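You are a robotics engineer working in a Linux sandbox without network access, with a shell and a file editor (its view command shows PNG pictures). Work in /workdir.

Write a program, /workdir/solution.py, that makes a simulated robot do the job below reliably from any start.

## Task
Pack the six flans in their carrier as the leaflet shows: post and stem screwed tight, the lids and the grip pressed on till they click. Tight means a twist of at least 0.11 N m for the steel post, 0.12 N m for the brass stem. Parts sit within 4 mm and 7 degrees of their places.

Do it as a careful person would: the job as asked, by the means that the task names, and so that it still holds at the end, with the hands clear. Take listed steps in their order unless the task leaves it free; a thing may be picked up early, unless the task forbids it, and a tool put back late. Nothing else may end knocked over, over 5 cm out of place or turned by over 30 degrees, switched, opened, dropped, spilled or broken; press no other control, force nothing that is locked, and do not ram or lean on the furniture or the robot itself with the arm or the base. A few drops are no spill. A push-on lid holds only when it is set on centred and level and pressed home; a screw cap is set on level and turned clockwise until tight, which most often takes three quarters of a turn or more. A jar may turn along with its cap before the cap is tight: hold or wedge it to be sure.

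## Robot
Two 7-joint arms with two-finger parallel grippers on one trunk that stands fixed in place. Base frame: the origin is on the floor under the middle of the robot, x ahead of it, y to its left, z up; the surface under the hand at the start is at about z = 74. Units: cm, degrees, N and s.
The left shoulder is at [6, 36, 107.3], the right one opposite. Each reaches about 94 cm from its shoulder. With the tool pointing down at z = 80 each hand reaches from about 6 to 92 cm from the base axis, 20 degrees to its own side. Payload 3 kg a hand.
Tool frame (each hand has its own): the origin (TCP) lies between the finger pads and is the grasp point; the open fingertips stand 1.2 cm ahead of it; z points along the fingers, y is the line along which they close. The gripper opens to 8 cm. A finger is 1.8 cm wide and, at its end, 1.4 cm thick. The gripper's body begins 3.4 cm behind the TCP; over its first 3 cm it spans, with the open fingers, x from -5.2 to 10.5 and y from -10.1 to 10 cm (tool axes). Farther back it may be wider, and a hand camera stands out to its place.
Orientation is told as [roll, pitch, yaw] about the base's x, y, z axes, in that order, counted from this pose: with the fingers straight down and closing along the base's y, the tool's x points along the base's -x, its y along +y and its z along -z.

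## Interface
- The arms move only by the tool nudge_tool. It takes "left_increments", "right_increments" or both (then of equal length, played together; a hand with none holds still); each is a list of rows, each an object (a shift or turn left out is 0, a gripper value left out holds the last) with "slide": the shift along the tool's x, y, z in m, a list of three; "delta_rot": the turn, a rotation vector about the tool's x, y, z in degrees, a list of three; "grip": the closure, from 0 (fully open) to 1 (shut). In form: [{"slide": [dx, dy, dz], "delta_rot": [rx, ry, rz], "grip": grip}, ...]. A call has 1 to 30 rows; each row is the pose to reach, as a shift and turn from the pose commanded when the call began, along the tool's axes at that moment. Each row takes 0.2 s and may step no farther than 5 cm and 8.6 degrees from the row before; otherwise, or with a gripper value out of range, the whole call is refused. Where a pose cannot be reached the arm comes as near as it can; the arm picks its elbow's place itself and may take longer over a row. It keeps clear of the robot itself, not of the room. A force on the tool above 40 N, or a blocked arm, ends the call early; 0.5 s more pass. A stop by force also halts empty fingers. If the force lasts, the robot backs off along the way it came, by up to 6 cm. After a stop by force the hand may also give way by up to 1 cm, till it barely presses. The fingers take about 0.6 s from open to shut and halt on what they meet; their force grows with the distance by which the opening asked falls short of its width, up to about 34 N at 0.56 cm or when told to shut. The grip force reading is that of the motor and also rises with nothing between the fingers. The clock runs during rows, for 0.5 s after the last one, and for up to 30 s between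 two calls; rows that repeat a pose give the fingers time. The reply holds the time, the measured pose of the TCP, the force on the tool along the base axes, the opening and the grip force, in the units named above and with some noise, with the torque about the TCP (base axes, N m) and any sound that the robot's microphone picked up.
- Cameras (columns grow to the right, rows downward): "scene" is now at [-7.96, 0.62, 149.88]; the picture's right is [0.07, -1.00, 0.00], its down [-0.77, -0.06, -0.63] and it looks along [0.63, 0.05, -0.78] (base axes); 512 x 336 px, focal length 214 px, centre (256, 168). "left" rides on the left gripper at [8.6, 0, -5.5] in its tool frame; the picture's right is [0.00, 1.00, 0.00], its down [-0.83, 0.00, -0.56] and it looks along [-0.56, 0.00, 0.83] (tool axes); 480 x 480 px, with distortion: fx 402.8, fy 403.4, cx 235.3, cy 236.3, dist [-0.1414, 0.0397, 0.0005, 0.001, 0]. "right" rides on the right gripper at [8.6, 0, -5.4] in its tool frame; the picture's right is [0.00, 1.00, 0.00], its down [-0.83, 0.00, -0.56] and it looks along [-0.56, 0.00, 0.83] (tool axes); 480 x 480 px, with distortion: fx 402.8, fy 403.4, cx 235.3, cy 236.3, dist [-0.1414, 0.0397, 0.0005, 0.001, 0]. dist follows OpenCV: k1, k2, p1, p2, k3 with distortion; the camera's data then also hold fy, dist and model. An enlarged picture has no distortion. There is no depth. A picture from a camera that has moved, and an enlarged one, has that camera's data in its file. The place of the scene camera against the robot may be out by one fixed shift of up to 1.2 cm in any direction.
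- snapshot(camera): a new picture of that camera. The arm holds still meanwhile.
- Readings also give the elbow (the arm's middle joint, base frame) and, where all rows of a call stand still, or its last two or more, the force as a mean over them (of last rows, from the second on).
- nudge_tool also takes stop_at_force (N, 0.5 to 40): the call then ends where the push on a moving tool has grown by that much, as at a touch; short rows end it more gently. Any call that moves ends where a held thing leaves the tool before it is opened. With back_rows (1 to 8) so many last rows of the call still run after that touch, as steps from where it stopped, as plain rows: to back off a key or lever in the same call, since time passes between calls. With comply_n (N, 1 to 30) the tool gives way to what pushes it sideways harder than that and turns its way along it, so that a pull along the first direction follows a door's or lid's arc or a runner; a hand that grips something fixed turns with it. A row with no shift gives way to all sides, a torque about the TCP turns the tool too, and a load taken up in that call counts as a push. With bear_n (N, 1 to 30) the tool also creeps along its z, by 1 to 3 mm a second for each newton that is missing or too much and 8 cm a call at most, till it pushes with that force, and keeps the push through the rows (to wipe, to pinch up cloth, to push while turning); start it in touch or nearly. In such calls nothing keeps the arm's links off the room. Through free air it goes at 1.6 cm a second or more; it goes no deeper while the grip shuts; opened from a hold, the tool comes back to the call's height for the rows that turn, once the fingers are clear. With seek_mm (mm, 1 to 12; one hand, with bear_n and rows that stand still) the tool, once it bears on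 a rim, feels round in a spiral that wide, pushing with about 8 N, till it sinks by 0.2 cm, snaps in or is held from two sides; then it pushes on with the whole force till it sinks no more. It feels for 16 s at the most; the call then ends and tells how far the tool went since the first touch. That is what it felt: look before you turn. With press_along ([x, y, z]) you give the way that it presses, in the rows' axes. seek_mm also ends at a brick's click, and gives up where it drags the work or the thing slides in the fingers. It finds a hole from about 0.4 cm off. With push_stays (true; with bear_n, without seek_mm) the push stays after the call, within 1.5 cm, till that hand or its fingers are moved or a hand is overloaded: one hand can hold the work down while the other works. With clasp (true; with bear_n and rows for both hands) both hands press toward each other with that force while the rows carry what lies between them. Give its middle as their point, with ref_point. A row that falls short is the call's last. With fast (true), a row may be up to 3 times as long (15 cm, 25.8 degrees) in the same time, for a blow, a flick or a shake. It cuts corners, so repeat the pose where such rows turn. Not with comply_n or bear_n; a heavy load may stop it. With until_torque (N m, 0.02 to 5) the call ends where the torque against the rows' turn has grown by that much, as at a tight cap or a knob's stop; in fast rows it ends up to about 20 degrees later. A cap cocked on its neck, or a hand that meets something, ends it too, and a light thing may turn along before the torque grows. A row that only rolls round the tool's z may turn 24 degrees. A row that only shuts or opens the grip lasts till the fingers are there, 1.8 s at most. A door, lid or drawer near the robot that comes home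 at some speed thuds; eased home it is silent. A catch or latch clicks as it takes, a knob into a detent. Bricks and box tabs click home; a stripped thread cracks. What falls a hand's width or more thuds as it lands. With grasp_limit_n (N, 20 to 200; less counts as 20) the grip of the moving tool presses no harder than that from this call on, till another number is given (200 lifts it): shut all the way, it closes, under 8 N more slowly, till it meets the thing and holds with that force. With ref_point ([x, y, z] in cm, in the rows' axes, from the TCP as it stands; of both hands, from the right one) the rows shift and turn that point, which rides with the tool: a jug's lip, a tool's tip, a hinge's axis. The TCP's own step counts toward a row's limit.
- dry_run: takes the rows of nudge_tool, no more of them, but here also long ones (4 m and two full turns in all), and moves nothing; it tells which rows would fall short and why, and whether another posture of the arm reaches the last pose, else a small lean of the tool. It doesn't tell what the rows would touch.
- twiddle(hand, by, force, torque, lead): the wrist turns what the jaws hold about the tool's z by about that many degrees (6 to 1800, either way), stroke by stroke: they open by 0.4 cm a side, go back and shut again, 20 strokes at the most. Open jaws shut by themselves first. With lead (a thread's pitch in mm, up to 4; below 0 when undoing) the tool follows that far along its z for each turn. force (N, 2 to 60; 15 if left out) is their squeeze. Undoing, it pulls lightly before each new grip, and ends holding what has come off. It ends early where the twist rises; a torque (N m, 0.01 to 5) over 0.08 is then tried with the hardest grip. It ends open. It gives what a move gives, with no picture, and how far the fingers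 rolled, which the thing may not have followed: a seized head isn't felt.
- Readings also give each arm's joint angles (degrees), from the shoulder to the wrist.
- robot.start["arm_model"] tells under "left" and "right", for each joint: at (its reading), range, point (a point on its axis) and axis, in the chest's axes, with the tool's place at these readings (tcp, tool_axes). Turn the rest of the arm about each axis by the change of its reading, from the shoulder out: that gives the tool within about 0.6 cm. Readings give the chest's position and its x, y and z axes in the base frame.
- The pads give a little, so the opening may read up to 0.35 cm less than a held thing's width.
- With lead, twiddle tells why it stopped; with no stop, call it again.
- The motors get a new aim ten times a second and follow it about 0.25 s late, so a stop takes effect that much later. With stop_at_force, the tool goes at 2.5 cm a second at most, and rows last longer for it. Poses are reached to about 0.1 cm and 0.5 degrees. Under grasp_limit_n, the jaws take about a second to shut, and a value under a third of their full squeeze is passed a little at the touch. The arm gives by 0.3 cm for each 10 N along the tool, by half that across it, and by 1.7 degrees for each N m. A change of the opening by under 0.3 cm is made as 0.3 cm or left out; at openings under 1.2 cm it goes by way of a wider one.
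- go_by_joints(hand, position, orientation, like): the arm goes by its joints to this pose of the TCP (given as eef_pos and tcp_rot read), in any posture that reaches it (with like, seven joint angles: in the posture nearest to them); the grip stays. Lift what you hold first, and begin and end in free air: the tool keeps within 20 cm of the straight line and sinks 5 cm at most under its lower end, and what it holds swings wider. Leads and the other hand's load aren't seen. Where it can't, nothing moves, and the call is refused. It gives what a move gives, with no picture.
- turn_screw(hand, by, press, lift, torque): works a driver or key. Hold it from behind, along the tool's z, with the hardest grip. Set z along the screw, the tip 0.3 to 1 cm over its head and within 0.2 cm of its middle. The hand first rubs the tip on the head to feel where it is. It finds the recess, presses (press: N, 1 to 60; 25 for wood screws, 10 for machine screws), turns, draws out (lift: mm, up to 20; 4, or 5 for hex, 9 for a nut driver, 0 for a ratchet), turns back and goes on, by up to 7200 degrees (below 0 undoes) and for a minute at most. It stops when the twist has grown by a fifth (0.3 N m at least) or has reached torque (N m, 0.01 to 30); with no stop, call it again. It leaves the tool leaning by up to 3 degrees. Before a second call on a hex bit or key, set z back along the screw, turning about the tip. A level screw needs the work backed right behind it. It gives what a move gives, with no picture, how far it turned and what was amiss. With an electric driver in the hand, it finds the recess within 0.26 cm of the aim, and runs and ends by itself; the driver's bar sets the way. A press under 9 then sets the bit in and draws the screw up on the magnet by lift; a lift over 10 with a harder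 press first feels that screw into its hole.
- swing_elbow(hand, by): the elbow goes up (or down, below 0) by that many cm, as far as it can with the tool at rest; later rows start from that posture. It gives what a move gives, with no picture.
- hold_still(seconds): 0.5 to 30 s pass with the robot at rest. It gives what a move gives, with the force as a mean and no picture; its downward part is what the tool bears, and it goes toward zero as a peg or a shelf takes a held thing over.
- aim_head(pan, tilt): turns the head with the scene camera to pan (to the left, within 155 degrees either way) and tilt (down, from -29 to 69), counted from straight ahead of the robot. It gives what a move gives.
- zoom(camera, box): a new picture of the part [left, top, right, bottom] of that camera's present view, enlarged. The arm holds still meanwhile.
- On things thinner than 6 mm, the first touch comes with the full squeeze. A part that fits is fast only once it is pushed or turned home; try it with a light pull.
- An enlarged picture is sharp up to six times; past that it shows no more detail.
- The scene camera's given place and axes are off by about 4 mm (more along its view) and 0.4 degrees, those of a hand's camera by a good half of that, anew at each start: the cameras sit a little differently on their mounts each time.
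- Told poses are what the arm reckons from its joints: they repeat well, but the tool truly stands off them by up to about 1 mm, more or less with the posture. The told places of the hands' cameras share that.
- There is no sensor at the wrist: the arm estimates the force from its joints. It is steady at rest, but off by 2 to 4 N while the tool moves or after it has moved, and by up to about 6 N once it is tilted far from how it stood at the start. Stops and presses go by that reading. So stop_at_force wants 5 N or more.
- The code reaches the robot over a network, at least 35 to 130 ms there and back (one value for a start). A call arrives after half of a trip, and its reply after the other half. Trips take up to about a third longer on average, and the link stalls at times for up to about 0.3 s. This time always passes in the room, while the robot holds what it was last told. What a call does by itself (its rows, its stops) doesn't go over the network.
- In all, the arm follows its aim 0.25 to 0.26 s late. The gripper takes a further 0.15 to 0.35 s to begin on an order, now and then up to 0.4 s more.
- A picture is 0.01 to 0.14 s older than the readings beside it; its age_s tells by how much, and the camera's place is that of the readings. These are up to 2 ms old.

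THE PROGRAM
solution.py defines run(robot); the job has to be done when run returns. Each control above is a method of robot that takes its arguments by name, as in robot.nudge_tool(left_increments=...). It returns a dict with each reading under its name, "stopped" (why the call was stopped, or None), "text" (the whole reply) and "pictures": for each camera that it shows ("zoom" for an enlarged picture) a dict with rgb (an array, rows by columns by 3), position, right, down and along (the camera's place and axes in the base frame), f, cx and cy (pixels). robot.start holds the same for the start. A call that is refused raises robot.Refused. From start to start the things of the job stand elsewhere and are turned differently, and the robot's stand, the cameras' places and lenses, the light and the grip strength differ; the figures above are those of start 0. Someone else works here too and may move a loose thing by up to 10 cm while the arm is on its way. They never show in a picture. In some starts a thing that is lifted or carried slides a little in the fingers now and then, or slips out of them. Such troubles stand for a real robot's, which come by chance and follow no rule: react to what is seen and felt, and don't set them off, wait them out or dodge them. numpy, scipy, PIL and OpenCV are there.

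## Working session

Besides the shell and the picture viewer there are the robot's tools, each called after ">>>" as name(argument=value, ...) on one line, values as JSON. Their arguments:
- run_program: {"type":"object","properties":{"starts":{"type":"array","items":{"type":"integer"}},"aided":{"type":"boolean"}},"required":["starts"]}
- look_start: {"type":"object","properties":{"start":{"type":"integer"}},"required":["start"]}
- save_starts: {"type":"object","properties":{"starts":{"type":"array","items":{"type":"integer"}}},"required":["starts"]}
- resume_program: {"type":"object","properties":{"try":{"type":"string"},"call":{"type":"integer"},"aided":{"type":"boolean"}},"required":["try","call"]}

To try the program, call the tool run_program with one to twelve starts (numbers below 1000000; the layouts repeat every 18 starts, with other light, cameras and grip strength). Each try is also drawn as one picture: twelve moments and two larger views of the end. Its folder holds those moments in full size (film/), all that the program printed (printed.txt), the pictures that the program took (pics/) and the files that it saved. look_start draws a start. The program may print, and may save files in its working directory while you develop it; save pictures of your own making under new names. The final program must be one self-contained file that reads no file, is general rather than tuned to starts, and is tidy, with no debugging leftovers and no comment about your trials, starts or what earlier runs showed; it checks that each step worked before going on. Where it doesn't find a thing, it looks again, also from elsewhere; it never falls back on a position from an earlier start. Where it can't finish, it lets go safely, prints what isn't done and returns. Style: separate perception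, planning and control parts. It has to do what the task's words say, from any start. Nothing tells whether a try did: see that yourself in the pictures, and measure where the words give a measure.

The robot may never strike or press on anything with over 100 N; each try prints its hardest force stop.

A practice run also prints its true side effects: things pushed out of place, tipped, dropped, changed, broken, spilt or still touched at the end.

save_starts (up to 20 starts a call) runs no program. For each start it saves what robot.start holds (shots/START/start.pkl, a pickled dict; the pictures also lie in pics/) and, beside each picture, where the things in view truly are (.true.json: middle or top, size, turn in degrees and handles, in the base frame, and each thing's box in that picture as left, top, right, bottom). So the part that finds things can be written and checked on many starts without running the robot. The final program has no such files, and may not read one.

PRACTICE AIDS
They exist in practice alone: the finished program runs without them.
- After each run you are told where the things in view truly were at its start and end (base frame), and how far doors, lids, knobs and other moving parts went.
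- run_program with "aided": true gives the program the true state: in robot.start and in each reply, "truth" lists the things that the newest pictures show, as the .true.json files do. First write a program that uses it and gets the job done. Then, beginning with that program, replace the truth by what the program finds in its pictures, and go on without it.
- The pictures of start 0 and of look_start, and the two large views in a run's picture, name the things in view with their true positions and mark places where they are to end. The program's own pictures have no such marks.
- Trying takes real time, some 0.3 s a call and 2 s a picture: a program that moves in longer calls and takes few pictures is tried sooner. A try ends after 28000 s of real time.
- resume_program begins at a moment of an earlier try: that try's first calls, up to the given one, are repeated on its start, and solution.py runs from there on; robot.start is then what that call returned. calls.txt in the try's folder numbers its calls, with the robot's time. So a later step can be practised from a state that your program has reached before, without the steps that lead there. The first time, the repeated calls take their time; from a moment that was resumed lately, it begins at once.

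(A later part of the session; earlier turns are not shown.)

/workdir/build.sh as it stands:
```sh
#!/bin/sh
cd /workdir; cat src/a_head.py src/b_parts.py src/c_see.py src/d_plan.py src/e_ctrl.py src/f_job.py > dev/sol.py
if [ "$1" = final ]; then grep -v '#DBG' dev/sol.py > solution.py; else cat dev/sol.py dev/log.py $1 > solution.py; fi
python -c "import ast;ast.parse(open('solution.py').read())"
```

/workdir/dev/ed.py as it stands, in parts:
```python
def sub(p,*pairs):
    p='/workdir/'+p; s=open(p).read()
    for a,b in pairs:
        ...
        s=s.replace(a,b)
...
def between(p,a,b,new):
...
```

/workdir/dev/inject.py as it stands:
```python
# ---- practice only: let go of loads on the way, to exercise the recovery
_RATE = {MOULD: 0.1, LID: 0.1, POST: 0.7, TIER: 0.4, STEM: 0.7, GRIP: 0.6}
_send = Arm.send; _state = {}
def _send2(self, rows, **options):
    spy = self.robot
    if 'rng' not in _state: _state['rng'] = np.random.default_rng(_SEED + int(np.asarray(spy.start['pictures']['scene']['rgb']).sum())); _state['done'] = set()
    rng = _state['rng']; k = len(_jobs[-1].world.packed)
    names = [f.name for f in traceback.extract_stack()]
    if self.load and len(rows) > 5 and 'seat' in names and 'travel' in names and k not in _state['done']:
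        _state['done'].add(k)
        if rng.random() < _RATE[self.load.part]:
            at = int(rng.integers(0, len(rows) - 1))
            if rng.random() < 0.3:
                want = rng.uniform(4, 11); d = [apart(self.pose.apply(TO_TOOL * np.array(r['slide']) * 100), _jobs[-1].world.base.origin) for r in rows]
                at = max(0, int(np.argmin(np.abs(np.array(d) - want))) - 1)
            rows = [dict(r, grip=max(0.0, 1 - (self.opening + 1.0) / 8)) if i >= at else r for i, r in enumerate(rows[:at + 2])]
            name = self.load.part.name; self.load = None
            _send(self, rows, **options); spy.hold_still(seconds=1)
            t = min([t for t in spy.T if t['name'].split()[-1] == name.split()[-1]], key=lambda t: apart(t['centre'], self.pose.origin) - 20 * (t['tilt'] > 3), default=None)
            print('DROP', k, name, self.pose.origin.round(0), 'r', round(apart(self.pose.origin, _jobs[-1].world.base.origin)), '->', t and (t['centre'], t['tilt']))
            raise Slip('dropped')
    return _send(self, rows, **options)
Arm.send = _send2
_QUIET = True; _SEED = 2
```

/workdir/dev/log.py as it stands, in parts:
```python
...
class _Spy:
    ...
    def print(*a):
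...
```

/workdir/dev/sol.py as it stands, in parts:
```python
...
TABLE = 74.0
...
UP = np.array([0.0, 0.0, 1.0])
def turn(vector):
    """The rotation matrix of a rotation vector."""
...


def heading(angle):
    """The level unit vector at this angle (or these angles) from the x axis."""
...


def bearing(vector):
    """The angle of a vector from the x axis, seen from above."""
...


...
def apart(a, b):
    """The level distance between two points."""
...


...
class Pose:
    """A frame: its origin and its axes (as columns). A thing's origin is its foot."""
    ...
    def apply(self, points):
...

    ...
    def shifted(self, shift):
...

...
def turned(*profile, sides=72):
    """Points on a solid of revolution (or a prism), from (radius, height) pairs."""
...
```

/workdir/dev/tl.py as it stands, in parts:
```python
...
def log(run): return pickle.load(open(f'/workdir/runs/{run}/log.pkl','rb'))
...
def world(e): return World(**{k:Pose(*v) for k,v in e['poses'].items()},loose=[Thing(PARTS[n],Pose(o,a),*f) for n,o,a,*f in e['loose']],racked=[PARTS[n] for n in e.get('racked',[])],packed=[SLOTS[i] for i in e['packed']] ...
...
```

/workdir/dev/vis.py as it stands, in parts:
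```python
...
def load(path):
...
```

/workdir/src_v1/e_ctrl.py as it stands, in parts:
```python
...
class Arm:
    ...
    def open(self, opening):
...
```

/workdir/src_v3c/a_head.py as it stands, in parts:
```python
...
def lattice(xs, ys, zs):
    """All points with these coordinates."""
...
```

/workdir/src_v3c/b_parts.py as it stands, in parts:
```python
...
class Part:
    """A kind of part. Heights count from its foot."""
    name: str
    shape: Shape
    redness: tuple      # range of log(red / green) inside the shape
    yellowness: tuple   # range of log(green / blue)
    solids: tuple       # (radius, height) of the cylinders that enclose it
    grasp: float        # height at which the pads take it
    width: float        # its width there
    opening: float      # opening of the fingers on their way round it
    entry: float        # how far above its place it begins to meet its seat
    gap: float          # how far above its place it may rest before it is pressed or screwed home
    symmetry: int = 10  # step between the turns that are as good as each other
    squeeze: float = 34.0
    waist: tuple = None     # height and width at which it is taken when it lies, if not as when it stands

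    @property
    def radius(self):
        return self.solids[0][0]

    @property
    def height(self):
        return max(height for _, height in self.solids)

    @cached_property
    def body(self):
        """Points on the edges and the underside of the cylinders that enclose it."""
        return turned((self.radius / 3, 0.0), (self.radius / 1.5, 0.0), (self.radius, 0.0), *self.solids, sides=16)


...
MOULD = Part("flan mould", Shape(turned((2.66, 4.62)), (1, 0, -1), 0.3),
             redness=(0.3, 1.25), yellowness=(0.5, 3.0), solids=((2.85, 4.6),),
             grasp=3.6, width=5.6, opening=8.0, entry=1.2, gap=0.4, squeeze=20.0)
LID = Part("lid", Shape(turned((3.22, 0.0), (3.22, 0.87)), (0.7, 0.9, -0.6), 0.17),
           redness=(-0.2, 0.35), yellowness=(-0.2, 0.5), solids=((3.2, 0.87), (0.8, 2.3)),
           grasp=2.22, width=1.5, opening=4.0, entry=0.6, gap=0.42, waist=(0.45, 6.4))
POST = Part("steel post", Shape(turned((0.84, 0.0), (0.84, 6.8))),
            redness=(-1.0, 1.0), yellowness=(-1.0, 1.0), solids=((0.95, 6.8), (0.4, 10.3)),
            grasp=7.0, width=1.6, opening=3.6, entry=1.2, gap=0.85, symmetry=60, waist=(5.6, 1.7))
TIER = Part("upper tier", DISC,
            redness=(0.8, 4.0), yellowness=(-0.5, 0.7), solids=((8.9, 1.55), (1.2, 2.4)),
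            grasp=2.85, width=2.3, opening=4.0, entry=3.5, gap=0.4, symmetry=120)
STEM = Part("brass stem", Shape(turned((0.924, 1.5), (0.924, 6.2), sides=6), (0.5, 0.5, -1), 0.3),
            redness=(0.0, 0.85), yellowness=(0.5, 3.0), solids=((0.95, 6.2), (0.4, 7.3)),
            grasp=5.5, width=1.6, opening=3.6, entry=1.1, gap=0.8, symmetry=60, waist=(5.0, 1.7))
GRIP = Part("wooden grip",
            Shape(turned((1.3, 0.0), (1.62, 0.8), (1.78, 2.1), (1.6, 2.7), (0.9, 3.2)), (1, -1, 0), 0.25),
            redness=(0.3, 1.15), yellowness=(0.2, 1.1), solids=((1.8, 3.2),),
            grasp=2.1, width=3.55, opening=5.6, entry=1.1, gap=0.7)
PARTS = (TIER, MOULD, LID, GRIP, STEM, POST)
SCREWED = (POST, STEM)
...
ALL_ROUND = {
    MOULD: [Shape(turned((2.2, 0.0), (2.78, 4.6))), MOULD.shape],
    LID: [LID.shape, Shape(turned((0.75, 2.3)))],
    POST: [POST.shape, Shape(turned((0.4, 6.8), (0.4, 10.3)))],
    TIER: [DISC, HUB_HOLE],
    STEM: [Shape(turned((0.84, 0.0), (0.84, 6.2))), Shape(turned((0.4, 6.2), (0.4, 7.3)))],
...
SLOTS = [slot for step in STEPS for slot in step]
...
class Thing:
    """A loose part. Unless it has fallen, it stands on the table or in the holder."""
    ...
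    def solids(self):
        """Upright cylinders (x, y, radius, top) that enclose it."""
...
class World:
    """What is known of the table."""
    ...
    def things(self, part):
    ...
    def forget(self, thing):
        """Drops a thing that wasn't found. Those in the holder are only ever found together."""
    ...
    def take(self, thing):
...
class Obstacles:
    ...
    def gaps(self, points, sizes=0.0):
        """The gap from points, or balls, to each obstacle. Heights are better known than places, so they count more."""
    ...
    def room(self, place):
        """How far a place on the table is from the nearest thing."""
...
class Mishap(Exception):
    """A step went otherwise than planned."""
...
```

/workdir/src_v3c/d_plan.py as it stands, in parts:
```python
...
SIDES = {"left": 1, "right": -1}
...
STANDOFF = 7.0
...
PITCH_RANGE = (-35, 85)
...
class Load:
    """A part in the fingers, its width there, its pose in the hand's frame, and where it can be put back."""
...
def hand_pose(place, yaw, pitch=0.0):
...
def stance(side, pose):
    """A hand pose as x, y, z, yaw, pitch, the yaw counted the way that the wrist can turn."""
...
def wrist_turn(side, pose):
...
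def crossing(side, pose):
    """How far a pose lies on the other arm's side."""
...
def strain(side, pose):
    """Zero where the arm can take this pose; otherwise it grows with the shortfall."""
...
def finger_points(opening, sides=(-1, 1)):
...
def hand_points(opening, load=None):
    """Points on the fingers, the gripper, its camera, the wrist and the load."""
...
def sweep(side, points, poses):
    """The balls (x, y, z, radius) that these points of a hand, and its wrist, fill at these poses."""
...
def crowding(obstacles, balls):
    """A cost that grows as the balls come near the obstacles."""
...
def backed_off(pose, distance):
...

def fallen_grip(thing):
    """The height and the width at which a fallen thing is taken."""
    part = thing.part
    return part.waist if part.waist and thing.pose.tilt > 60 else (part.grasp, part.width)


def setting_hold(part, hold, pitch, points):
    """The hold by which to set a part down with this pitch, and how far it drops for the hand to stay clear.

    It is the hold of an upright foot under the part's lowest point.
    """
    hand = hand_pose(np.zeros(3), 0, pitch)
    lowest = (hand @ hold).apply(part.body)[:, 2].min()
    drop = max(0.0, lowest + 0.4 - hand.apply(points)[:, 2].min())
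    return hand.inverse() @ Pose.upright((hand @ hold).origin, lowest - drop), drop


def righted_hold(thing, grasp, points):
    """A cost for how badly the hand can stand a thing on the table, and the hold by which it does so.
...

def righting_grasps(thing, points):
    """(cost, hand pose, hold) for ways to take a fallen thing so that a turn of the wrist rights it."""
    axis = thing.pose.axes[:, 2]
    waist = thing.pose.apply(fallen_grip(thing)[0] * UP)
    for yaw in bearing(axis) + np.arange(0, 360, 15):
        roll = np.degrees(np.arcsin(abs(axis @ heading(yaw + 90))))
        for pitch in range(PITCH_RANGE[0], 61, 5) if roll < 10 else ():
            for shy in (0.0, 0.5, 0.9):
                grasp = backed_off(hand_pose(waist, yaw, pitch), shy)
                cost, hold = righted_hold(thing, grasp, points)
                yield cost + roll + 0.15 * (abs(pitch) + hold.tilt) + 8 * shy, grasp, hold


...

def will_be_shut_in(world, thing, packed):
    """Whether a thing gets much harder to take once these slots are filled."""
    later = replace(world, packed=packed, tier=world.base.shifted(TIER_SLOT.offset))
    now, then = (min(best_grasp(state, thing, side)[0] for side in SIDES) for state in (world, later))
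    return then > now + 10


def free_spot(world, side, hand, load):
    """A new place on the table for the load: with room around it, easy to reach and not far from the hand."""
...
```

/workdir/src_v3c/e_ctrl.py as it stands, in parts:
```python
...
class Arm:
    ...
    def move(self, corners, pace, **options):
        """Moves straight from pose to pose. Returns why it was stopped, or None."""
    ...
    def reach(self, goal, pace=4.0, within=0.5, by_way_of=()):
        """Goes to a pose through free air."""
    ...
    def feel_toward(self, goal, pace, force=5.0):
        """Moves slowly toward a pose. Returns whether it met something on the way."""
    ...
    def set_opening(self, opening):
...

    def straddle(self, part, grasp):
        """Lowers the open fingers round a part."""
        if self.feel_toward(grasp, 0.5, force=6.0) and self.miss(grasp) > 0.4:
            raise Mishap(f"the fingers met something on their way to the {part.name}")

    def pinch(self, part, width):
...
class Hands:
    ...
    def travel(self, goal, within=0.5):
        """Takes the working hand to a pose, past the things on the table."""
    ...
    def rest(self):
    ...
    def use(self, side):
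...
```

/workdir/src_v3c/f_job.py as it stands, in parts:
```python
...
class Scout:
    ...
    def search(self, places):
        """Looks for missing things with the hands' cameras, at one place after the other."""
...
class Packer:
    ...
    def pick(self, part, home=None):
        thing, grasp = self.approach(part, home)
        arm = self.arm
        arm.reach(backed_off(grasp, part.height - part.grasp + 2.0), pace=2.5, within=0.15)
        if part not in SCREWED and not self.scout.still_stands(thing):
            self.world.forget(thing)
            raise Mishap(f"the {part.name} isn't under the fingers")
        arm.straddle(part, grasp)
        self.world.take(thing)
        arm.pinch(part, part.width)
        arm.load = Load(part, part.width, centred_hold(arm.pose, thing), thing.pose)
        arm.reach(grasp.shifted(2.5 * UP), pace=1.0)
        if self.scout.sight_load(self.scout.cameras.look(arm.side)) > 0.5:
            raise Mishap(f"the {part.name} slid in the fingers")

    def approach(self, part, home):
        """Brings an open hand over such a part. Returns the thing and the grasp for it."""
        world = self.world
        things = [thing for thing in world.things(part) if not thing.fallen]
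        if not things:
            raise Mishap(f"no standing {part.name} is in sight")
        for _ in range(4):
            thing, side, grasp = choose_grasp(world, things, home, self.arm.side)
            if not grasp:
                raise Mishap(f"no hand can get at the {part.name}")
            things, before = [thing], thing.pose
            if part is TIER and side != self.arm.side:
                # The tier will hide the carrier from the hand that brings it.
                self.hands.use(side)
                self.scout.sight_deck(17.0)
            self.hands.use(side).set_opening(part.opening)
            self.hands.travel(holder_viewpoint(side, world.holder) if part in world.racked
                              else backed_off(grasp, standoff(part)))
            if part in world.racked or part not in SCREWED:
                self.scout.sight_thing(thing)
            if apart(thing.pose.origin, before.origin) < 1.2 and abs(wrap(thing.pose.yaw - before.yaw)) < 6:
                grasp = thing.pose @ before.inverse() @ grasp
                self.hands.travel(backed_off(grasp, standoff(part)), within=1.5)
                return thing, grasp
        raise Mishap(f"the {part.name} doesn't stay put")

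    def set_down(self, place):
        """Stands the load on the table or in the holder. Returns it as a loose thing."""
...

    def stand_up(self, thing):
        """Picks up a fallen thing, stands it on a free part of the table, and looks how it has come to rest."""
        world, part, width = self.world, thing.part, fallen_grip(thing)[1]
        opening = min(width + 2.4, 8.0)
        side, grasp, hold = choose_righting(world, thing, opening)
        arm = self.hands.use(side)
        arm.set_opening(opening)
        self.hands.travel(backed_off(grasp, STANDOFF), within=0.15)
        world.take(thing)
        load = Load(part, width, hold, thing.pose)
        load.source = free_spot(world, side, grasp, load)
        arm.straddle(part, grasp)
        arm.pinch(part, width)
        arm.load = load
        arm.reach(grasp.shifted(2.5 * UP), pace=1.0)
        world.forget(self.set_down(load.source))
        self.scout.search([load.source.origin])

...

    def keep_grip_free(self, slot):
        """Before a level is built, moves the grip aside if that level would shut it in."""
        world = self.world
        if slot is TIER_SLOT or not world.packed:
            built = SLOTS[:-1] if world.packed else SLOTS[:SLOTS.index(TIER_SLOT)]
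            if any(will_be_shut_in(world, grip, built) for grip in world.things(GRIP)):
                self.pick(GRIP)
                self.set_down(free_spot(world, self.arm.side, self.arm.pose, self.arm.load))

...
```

View /tmp/a.png

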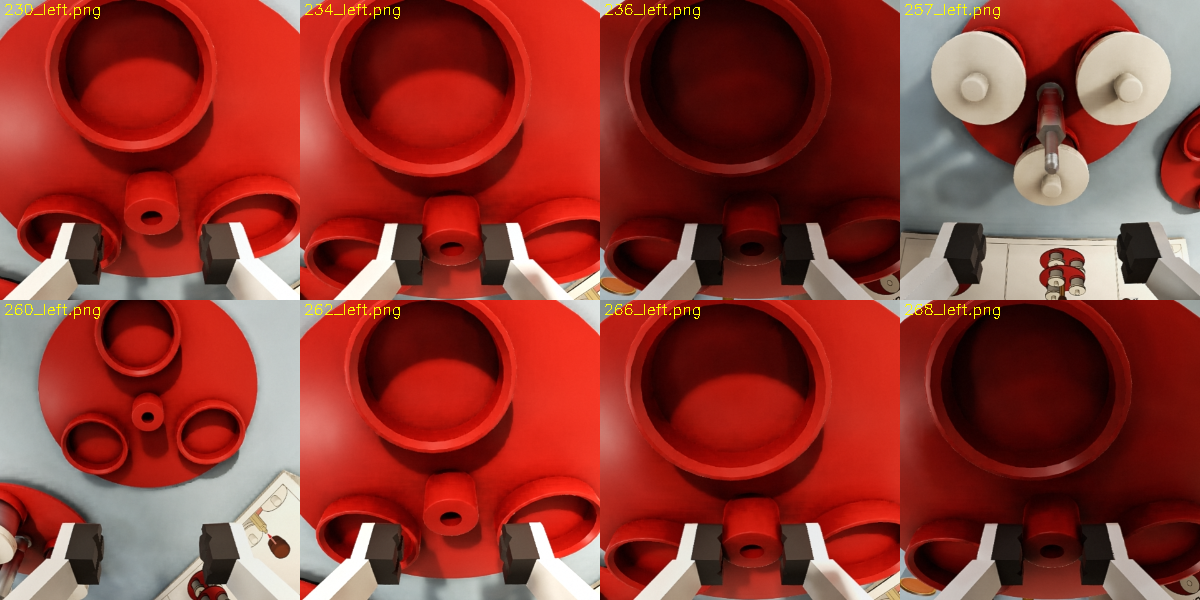

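```bash
cd /workdir && cp dev/sol.py dev/sol_old.py && python - <<'E'
import sys; sys.path.insert(0,'dev')
from ed import *
sub('src/b_parts.py',
('''    waist: tuple = None     # height and width at which it is taken when it lies, if not as when it stands
''','''    waists: tuple = ()  # heights and widths at which it can be taken when it lies, if not as when it stands
'''),
('waist=(0.45, 6.4))','waists=((0.45, 6.4),))'),
('''symmetry=60, waist=(5.6, 1.7))''','''symmetry=60,
            waists=((5.6, 1.7), (3.3, 1.7), (1.0, 1.7), (9.2, 0.8)))'''),
('''symmetry=60, waist=(5.0, 1.7))''','''symmetry=60,
            waists=((5.0, 1.7), (3.0, 1.7), (1.0, 1.7)))'''))
between('src/d_plan.py','def fallen_grip(thing):','def setting_hold','''def fallen_grips(thing):
    """(cost, height, width, opening of the fingers) for the places at which a fallen thing can be taken."""
    part = thing.part
    waists = part.waists if part.waists and thing.pose.tilt > 60 else [(part.grasp, part.width)]
    return [(10 * rank + cost, height, width, min(width + spare, 8.0))
            for rank, (height, width) in enumerate(waists) for cost, spare in ((0, 2.4), (20, 1.3))]


''')
between('src/d_plan.py','def righting_grasps(thing, points):','def will_be_shut_in','''def righting_grasps(thing, height, points):
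    """(cost, hand pose, hold) for ways to take a fallen thing so that a turn of the wrist rights it."""
    axis = thing.pose.axes[:, 2]
    for yaw in bearing(axis) + np.arange(0, 360, 15):
        roll = np.degrees(np.arcsin(abs(axis @ heading(yaw + 90))))
        for pitch in range(PITCH_RANGE[0], 61, 5) if roll < 10 else ():
            for shy in (0.0, 0.5, 0.9):
                grasp = backed_off(hand_pose(thing.pose.apply(height * UP), yaw, pitch), shy)
                cost, hold = righted_hold(thing, grasp, points)
                yield cost + roll + 0.15 * (abs(pitch) + hold.tilt) + 8 * shy, grasp, hold


def choose_righting(world, thing):
    """The hand, its pose and its opening by which to take a fallen thing, and the load once it is righted; or None."""
    obstacles = world.obstacles(without=thing)
    best = (1000.0, None)
    for extra, height, width, opening in fallen_grips(thing):
        points = hand_points(opening)
        grasps = righting_grasps(thing, height, points) if extra < best[0] else ()
        for effort, grasp, hold in sorted(grasps, key=lambda option: option[0]):
            way = [backed_off(grasp, share * STANDOFF) for share in (0.0, 0.25, 0.5, 1.0)]
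            for side in SIDES:
                cost = extra + effort + (wrist_turn(side, grasp) / 70) ** 2 + 0.3 * crossing(side, grasp)
                if cost < best[0] and not any(strain(side, step) for step in way):
                    cost += crowding(obstacles, sweep(side, points, way))
                    if cost < best[0]:
                        best = (cost, (side, grasp, opening, Load(thing.part, width, hold, thing.pose)))
                        choose_righting.last = (round(cost), height, opening, round(effort))  #DBG
    print('Righting', best[1] and (choose_righting.last, best[1][0], stance(*best[1][:2]).round(1)))  #DBG
    return best[1]


def in_the_way(world, thing):
    """A standing thing without which the hands could get at a fallen one, or None."""
    middle = thing.pose.apply(thing.part.height / 2 * UP)
    standing = [other for other in world.loose if not other.fallen and other.part not in world.racked]
    for other in sorted(standing, key=lambda near: apart(near.pose.origin, middle) - near.part.radius)[:2]:
        if choose_righting(replace(world, loose=[rest for rest in world.loose if rest is not other]), thing):
            return other
    return None


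''')
E
./build.sh && cat > dev/t22.py <<'E'
from tl import *
import sol_old as O, io, contextlib, collections
name=sys.argv[1]; part=PARTS[name]; k=[i for i,s in enumerate(SLOTS) if s.part is part][-1]
rng=np.random.default_rng(1); C=collections.Counter(); T=[]
def old(w,th):
    P={p.name:p for p in O.PARTS}; cp=lambda p:p and O.Pose(p.origin,p.axes)
    loose=[O.Thing(P[t.part.name],cp(t.pose),t.fallen) for t in w.loose]
    ow=O.World(cp(w.leaflet),cp(w.holder),cp(w.base),cp(w.tier),loose,[O.SLOTS[SLOTS.index(s)] for s in w.packed])
    try: O.choose_righting(ow,loose[-1],min(O.fallen_grip(loose[-1])[1]+2.4,8)); return True
    except O.Mishap: return False
bad=[]
for run in sorted(glob.glob('/workdir/runs/029_*/log.pkl')):
    e=[e for e in log(run.split('/')[-2]) if len(e['packed'])==k][0]
    for i in range(8):
        w=world(e); src=w.things(part)[0]; w.take(src); ob=w.obstacles()
        r=ALL_ROUND[part][0].points[:,0].max()
        pts=np.vstack([turned((r,h),sides=8) for h in np.linspace(0,part.solids[0][1],6)]+[part.body])
        while True:
            s=rng.uniform(0,1); c=src.pose.origin*(1-s)+w.base.origin*s+rng.normal(0,4,3); c[2]=TABLE+r
            yaw=rng.uniform(0,360); pose=Pose(c,turn(yaw*UP)@turn([0,90,0]))@Pose(-part.height/2*UP)
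            if ob.gaps(pose.apply(pts))[:-1].min()>-0.2: break
        if rng.random()<0.5:
            d=heading(yaw+90)
            for j in range(50):
                if ob.gaps(pose.shifted(0.2*d).apply(pts))[:-1].min()<-0.2: break
                pose=pose.shifted(0.2*d)
        th=Thing(part,pose,True); w.loose.append(th)
        with contextlib.redirect_stdout(io.StringIO()):
            a=old(w,th); t=time.process_time(); b=choose_righting(w,th); T.append(time.process_time()-t); last=b and choose_righting.last; c_=not b and in_the_way(w,th)
        C['n']+=1; C['old']+=a; C['new']+=bool(b); C['aside']+=bool(c_)
        if b: C[(last[1],round(last[2],1),'lay' if last[3]>109 else 'up')]+=1
        if not b and not c_:
            m=pose.apply(part.height/2*UP); g=ob.gaps(pose.apply(pts))
            print('no',m.round(0),'base',round(apart(m,w.base.origin)),'holder',round(apart(m,w.holder.origin)),'leaf',g[-2].round(1)); bad.append((run,pose.origin,pose.axes))
print(name,dict(C),np.mean(T),max(T))
pickle.dump(bad,open(f'/tmp/bad_{k}.pkl','wb'))
E
cd dev; export OMP_NUM_THREADS=1; (timeout 560 python t22.py 'steel post' > /tmp/p1.txt 2>&1 &  timeout 560 python t22.py 'brass stem' > /tmp/p2.txt 2>&1; wait); cat /tmp/p1.txt /tmp/p2.txt
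```

```text
/workdir/dev/sol_old.py:1164: RuntimeWarning: invalid value encountered in arcsin
  roll = np.degrees(np.arcsin(abs(axis @ heading(yaw + 90))))
/workdir/dev/sol.py:1167: RuntimeWarning: invalid value encountered in arcsin
  roll = np.degrees(np.arcsin(abs(axis @ heading(yaw + 90))))
no [72. -9. 75.] base 10 holder 12 leaf 11.3
no [ 77. -12.  75.] base 16 holder 7 leaf 5.4
no [ 72. -10.  75.] base 10 holder 11 leaf 12.2
no [78. -2. 75.] base 11 holder 9 leaf 3.0
no [81. -1. 75.] base 13 holder 10 leaf 0.4
no [72. -5. 75.] base 12 holder 9 leaf 7.5
no [79.  3. 75.] base 10 holder 14 leaf 5.5
no [ 69. -16.  75.] base 10 holder 11 leaf 8.3
no [ 69. -19.  75.] base 13 holder 8 leaf 8.0
no [ 64. -11.  75.] base 12 holder 14 leaf 14.2
no [71. -6. 75.] base 12 holder 12 leaf 8.9
no [86.  6. 75.] base 20 holder 16 leaf 1.9
no [79.  4. 75.] base 15 holder 12 leaf 6.5
no [71. -2. 75.] base 13 holder 9 leaf 12.7
no [ 66. -16.  75.] base 11 holder 17 leaf 13.7
no [ 73. -17.  75.] base 10 holder 7 leaf 10.6
no [ 73. -20.  75.] base 11 holder 6 leaf 10.7
no [70.  2. 75.] base 12 holder 7 leaf 8.0
no [71.  6. 75.] base 10 holder 8 leaf 6.9
steel post {'n': 96, 'old': 45, 'new': 74, 'aside': 3, (3.3, 4.1, 'lay'): 6, (5.6, 4.1, 'up'): 25, (1.0, 3.0, 'lay'): 3, (5.6, 3.0, 'lay'): 1, (1.0, 4.1, 'lay'): 11, (9.2, 3.2, 'up'): 15, (9.2, 3.2, 'lay'): 3, (3.3, 4.1, 'up'): 3, (5.6, 3.0, 'up'): 2, (9.2, 2.1, 'up'): 4, (5.6, 4.1, 'lay'): 1} 0.8466311428541663 1.9358859069999994
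/workdir/dev/sol_old.py:1164: RuntimeWarning: invalid value encountered in arcsin
  roll = np.degrees(np.arcsin(abs(axis @ heading(yaw + 90))))
/workdir/dev/sol.py:1167: RuntimeWarning: invalid value encountered in arcsin
  roll = np.degrees(np.arcsin(abs(axis @ heading(yaw + 90))))
no [ 70. -15.  75.] base 13 holder 11 leaf 11.7
no [ 70. -13.  75.] base 10 holder 12 leaf 13.8
no [ 76. -20.  75.] base 20 holder 5 leaf 9.1
no [ 75. -10.  75.] base 17 holder 4 leaf 8.7
no [70. -5. 75.] base 11 holder 11 leaf 10.8
no [72. -5. 75.] base 12 holder 9 leaf 9.2
no [ 71. -23.  75.] base 17 holder 5 leaf 7.0
no [ 70. -20.  75.] base 14 holder 8 leaf 6.5
no [ 70. -11.  75.] base 10 holder 15 leaf 8.6
no [ 72. -12.  75.] base 12 holder 13 leaf 6.7
no [ 74. -10.  75.] base 17 holder 7 leaf 6.7
no [67. -4. 75.] base 10 holder 18 leaf 9.2
no [86.  2. 75.] base 21 holder 12 leaf 2.6
no [69. -3. 75.] base 14 holder 10 leaf 15.0
no [76.  5. 75.] base 11 holder 13 leaf 11.7
no [75.  1. 75.] base 13 holder 9 leaf 10.3
no [46. -1. 75.] base 10 holder 35 leaf 28.4
no [ 67. -15.  75.] base 10 holder 18 leaf 14.9
no [ 63. -18.  75.] base 13 holder 17 leaf 18.4
no [ 86. -26.  75.] base 30 holder 12 leaf -0.1
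no [64. -4. 75.] base 10 holder 15 leaf 12.9
no [ 67. -13.  75.] base 10 holder 13 leaf 13.2
no [ 69. -12.  75.] base 10 holder 13 leaf 11.4
no [ 74. -10.  75.] base 14 holder 13 leaf 8.5
no [ 70. -11.  75.] base 10 holder 14 leaf 11.2
no [ 72. -21.  75.] base 18 holder 5 leaf 9.7
no [ 75. -14.  75.] base 12 holder 8 leaf 9.5
no [ 73. -21.  75.] base 11 holder 7 leaf 10.2
no [ 64. -25.  75.] base 11 holder 16 leaf 17.3
no [ 75. -15.  75.] base 12 holder 6 leaf 8.8
no [ 69. -24.  75.] base 12 holder 11 leaf 13.1
no [ 67. -24.  75.] base 10 holder 13 leaf 15.5
no [72.  1. 75.] base 15 holder 4 leaf 7.8
no [70.  1. 75.] base 13 holder 6 leaf 8.0
brass stem {'n': 96, 'old': 43, 'new': 61, 'aside': 1, (1.0, 3.0, 'lay'): 3, (5.0, 4.1, 'up'): 25, (5.0, 4.1, 'lay'): 5, (5.0, 3.0, 'up'): 2, (3.0, 4.1, 'up'): 2, (5.0, 3.0, 'lay'): 3, (3.0, 3.0, 'up'): 1, (1.0, 4.1, 'lay'): 12, (3.0, 4.1, 'lay'): 6, (1.0, 4.1, 'up'): 1, (1.0, 3.0, 'up'): 1} 0.6834096621354169 1.5745712129999987
```

```bash
cd /workdir && python - <<'E'
import sys; sys.path.insert(0,'dev')
from ed import *
between('src/d_plan.py','def in_the_way(world, thing):','def will_be_shut_in','''def open_ways(obstacles, thing):
    """(cost, bearing, start, end) for pushes by which a thing slides past what is around it toward the open."""
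    rims = thing.pose.apply(thing.part.body)
    middle = np.append(thing.pose.apply(thing.part.height / 2 * UP)[:2], rims[:, 2].min())
    gaps = np.minimum(obstacles.gaps(rims), 0.0)
    for angle in bearing(thing.pose.axes[:, 2]) + np.arange(0, 360, 30):
        way = heading(angle)
        for length in np.arange(1.0, 9.0):
            if np.any(obstacles.gaps(rims + length * way) < gaps - 0.4):
                break
            if length in (3, 5, 8):
                cost = 12 * max(0.0, 10 - obstacles.room(middle + length * way))
                yield cost, angle, middle + np.min((rims - middle) @ way) * way, length * way


def choose_shove(world, thing):
    """A hand, and the poses between which its shut fingers push a thing on the table toward the open."""
    obstacles, points = world.obstacles(without=thing), hand_points(0.0)
    best = (1000.0, None)
    for effort, angle, back, push in sorted(open_ways(obstacles, thing), key=lambda option: option[0]):
        for yaw, pitch, _ in lattice(angle + np.arange(0, 360, 90), [0, -15, 15, -30, 30, 45], [0]):
            fingers = hand_pose(np.zeros(3), yaw, pitch).apply(finger_points(0.0)[:12])
            start = hand_pose(back - (np.max(fingers @ heading(angle)) + 0.5) * heading(angle)
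                              + (0.4 - fingers[:, 2].min()) * UP, yaw, pitch)
            way = [backed_off(start.shifted(share * push), by) for share in (0, 0.5, 1) for by in (0, STANDOFF)]
            for side in SIDES:
                cost = effort + 0.3 * abs(pitch) + (wrist_turn(side, start) / 70) ** 2 + 0.3 * crossing(side, start)
                if cost < best[0] and not any(strain(side, step) for step in way):
                    cost += crowding(obstacles, sweep(side, points, way))
                    if cost < best[0]:
                        best = (cost, side, start, start.shifted(push))
    if not best[1] or best[2].z > TABLE + 3.5:
        raise Mishap(f"no hand can get at the {thing.part.name}")
    print('Shove', round(best[0]), best[1], stance(best[1], best[2]).round(1), (best[3].origin - best[2].origin).round(1))  #DBG
    return best[1:]


''')
sub('src/d_plan.py',('''        roll = np.degrees(np.arcsin(abs(axis @ heading(yaw + 90))))''','''        roll = np.degrees(np.arcsin(min(1.0, abs(axis @ heading(yaw + 90)))))'''))
sub('dev/t22.py',('c_=not b and in_the_way(w,th)','c_=not b and shoved(w,th)'),
('bad=[]\n','''bad=[]
def shoved(w,th):
    for i in range(3):
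        try: t=time.process_time(); side,a,b=choose_shove(w,th); T.append(time.process_time()-t)
        except Mishap: return False
        th.pose=th.pose.shifted(b.origin-a.origin)
        if choose_righting(w,th): C['shoves',i+1]+=1; return True
    C['still']+=1
'''),('a=old(w,th);','a=0;'))
E
./build.sh; cd dev; export OMP_NUM_THREADS=1; (timeout 560 python t22.py 'steel post' > /tmp/p1.txt 2>&1 &  timeout 560 python t22.py 'brass stem' > /tmp/p2.txt 2>&1; wait); cat /tmp/p1.txt /tmp/p2.txt
```

```text
no [72. -9. 75.] base 10 holder 12 leaf 11.3
no [78. -2. 75.] base 11 holder 9 leaf 3.0
no [81. -1. 75.] base 13 holder 10 leaf 0.4
no [72. -5. 75.] base 12 holder 9 leaf 7.5
no [79.  3. 75.] base 10 holder 14 leaf 5.5
no [86.  6. 75.] base 20 holder 16 leaf 1.9
no [63. -5. 75.] base 10 holder 16 leaf 13.0
no [ 75. -11.  75.] base 11 holder 10 leaf 8.6
steel post {'n': 96, 'old': 0, 'new': 74, 'aside': 14, (3.3, 4.1, 'lay'): 6, (5.6, 4.1, 'up'): 25, (1.0, 3.0, 'lay'): 3, ('shoves', 1): 10, ('shoves', 2): 4, (5.6, 3.0, 'lay'): 1, 'still': 2, (1.0, 4.1, 'lay'): 11, (9.2, 3.2, 'up'): 15, (9.2, 3.2, 'lay'): 3, (3.3, 4.1, 'up'): 3, (5.6, 3.0, 'up'): 2, (9.2, 2.1, 'up'): 4, (5.6, 4.1, 'lay'): 1} 0.7133153755840003 1.8295962570000057
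no [ 70. -13.  75.] base 10 holder 12 leaf 13.8
no [ 75. -10.  75.] base 17 holder 4 leaf 8.7
no [70. -5. 75.] base 11 holder 11 leaf 10.8
no [72. -5. 75.] base 12 holder 9 leaf 9.2
no [ 71. -23.  75.] base 17 holder 5 leaf 7.0
no [ 70. -11.  75.] base 10 holder 15 leaf 8.6
no [ 72. -12.  75.] base 12 holder 13 leaf 6.7
no [67. -4. 75.] base 10 holder 18 leaf 9.2
no [86.  2. 75.] base 21 holder 12 leaf 2.6
no [69. -3. 75.] base 14 holder 10 leaf 15.0
no [76.  5. 75.] base 11 holder 13 leaf 11.7
no [75.  1. 75.] base 13 holder 9 leaf 10.3
no [46. -1. 75.] base 10 holder 35 leaf 28.4
no [ 67. -15.  75.] base 10 holder 18 leaf 14.9
no [ 86. -26.  75.] base 30 holder 12 leaf -0.1
no [64. -4. 75.] base 10 holder 15 leaf 12.9
no [ 67. -13.  75.] base 10 holder 13 leaf 13.2
no [ 69. -12.  75.] base 10 holder 13 leaf 11.4
no [ 74. -10.  75.] base 14 holder 13 leaf 8.5
no [ 70. -11.  75.] base 10 holder 14 leaf 11.2
no [ 72. -21.  75.] base 18 holder 5 leaf 9.7
no [ 75. -14.  75.] base 12 holder 8 leaf 9.5
no [ 73. -21.  75.] base 11 holder 7 leaf 10.2
no [ 75. -15.  75.] base 12 holder 6 leaf 8.8
no [ 69. -24.  75.] base 12 holder 11 leaf 13.1
no [ 67. -24.  75.] base 10 holder 13 leaf 15.5
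no [72.  1. 75.] base 15 holder 4 leaf 7.8
no [70.  1. 75.] base 13 holder 6 leaf 8.0
brass stem {'n': 96, 'old': 0, 'new': 61, 'aside': 7, (1.0, 3.0, 'lay'): 3, ('shoves', 1): 4, ('shoves', 3): 2, (5.0, 4.1, 'up'): 25, (5.0, 4.1, 'lay'): 5, (5.0, 3.0, 'up'): 2, (3.0, 4.1, 'up'): 2, (5.0, 3.0, 'lay'): 3, 'still': 5, (3.0, 3.0, 'up'): 1, (1.0, 4.1, 'lay'): 12, (3.0, 4.1, 'lay'): 6, (1.0, 4.1, 'up'): 1, (1.0, 3.0, 'up'): 1, ('shoves', 2): 1} 0.6258364804961837 1.4216008140000014
```

```bash
cd /workdir/dev; export OMP_NUM_THREADS=1; (timeout 570 python t22.py 'flan mould' > /tmp/p1.txt 2>&1 &  timeout 570 python t22.py 'wooden grip' > /tmp/p2.txt 2>&1; wait); tail -n1 /tmp/p1.txt /tmp/p2.txt
```

```text
==> /tmp/p1.txt <==
flan mould {('shoves', 1): 4, 'n': 96, 'old': 0, 'new': 86, 'aside': 7, (3.6, 8.0, 'up'): 82, ('shoves', 2): 3, (3.6, 6.9, 'up'): 2, (3.6, 8.0, 'lay'): 2, 'still': 2} 0.1437486231339285 1.0659575290000003

==> /tmp/p2.txt <==
wooden grip {'n': 96, 'old': 0, 'new': 77, 'aside': 10, (2.1, 5.9, 'up'): 66, (2.1, 4.8, 'lay'): 2, ('shoves', 1): 9, (2.1, 5.9, 'lay'): 4, (2.1, 4.8, 'up'): 5, 'still': 1, ('shoves', 3): 1} 0.2138259906869566 1.2434707960000004
```

```bash
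cd /workdir && python - <<'E'
import sys; sys.path.insert(0,'dev')
from ed import *
between('src/f_job.py','    def stand_up(self, thing):','    def keep_grip_free','''    def stand_up(self, thing, side, grasp, opening, load):
        """Picks up a fallen thing, stands it on a free part of the table, and looks how it has come to rest."""
        world, arm = self.world, self.hands.use(side)
        arm.set_opening(opening)
        self.hands.travel(backed_off(grasp, STANDOFF), within=0.15)
        world.take(thing)
        load.source = free_spot(world, side, grasp, load)
        arm.straddle(load.part, grasp)
        arm.pinch(load.part, load.width)
        arm.load = load
        arm.reach(grasp.shifted(2.5 * UP), pace=1.0)
        world.forget(self.set_down(load.source))
        self.scout.search([load.source.origin])

    def shove(self, thing):
        """Pushes a thing that the fingers can't get round toward the open, and looks where it has come to rest."""
        side, start, end = choose_shove(self.world, thing)
        arm = self.hands.use(side)
        arm.set_opening(0.0)
        self.hands.travel(backed_off(start, STANDOFF), within=0.15)
        self.world.forget(thing)
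        arm.straddle(thing.part, start)
        arm.feel_toward(end, 0.4, force=6.0)
        arm.move([backed_off(arm.pose, STANDOFF)], pace=2.0)
        self.scout.search([end.origin])

    def stand_up_all(self):
        for _ in range(3):
            for thing in [thing for thing in self.world.loose if thing.fallen]:
                righting = choose_righting(self.world, thing)
                if righting:
                    self.stand_up(thing, *righting)
                else:
                    self.shove(thing)

''')
sub('src/f_job.py',('''            if not grasp:
                raise Mishap(f"no hand can get at the {part.name}")
''','''            if not grasp:
                if part not in SCREWED:
                    self.shove(thing)
                raise Mishap(f"there was no room to take the {part.name}")
'''))
sub('src/e_ctrl.py',('''    def straddle(self, part, grasp):
        """Lowers the open fingers round a part."""''','''    def straddle(self, part, grasp):
        """Lowers the fingers beside a part."""'''))
s=open('dev/inject.py').read()
s=s.replace('{MOULD: 0.1, LID: 0.1, POST: 0.7, TIER: 0.4, STEM: 0.7, GRIP: 0.6}','{MOULD: 0.1, LID: 0.05, POST: 1.0, TIER: 0.0, STEM: 0.8, GRIP: 1.0}')
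s=s.replace('rng.integers(0, len(rows) - 1)','rng.integers(0, max(2, len(rows) // 3))').replace('rng.random() < 0.3','rng.random() < 0.65').replace('rng.uniform(4, 11)','rng.uniform(11, 14)').replace('_SEED = 2','_SEED = 3')
open('dev/inject2.py','w').write(s)
E
sed -i 's/\.straddle(/.lower_beside(/; s/def straddle(/def lower_beside(/; s/"""Lowers the fingers beside a part."""/"""Lowers the fingers to a pose beside a part, feeling for anything in their way."""/' src/*.py; grep -n "lower_beside" src/*; ./build.sh dev/inject2.py; grep -n "_QUIET" dev/log.py
```

```text
src/e_ctrl.py:143:    def lower_beside(self, part, grasp):
src/f_job.py:218:        arm.lower_beside(part, grasp)
src/f_job.py:282:        arm.lower_beside(load.part, grasp)
src/f_job.py:296:        arm.lower_beside(thing.part, start)
src/f_job.py:366:        arm.lower_beside(part, grasp)
5:_run = run; _QUIET = False
42:            if ev and not _QUIET: builtins.print(f"[{s.n} t{s.read['time']}]" + ev)
```

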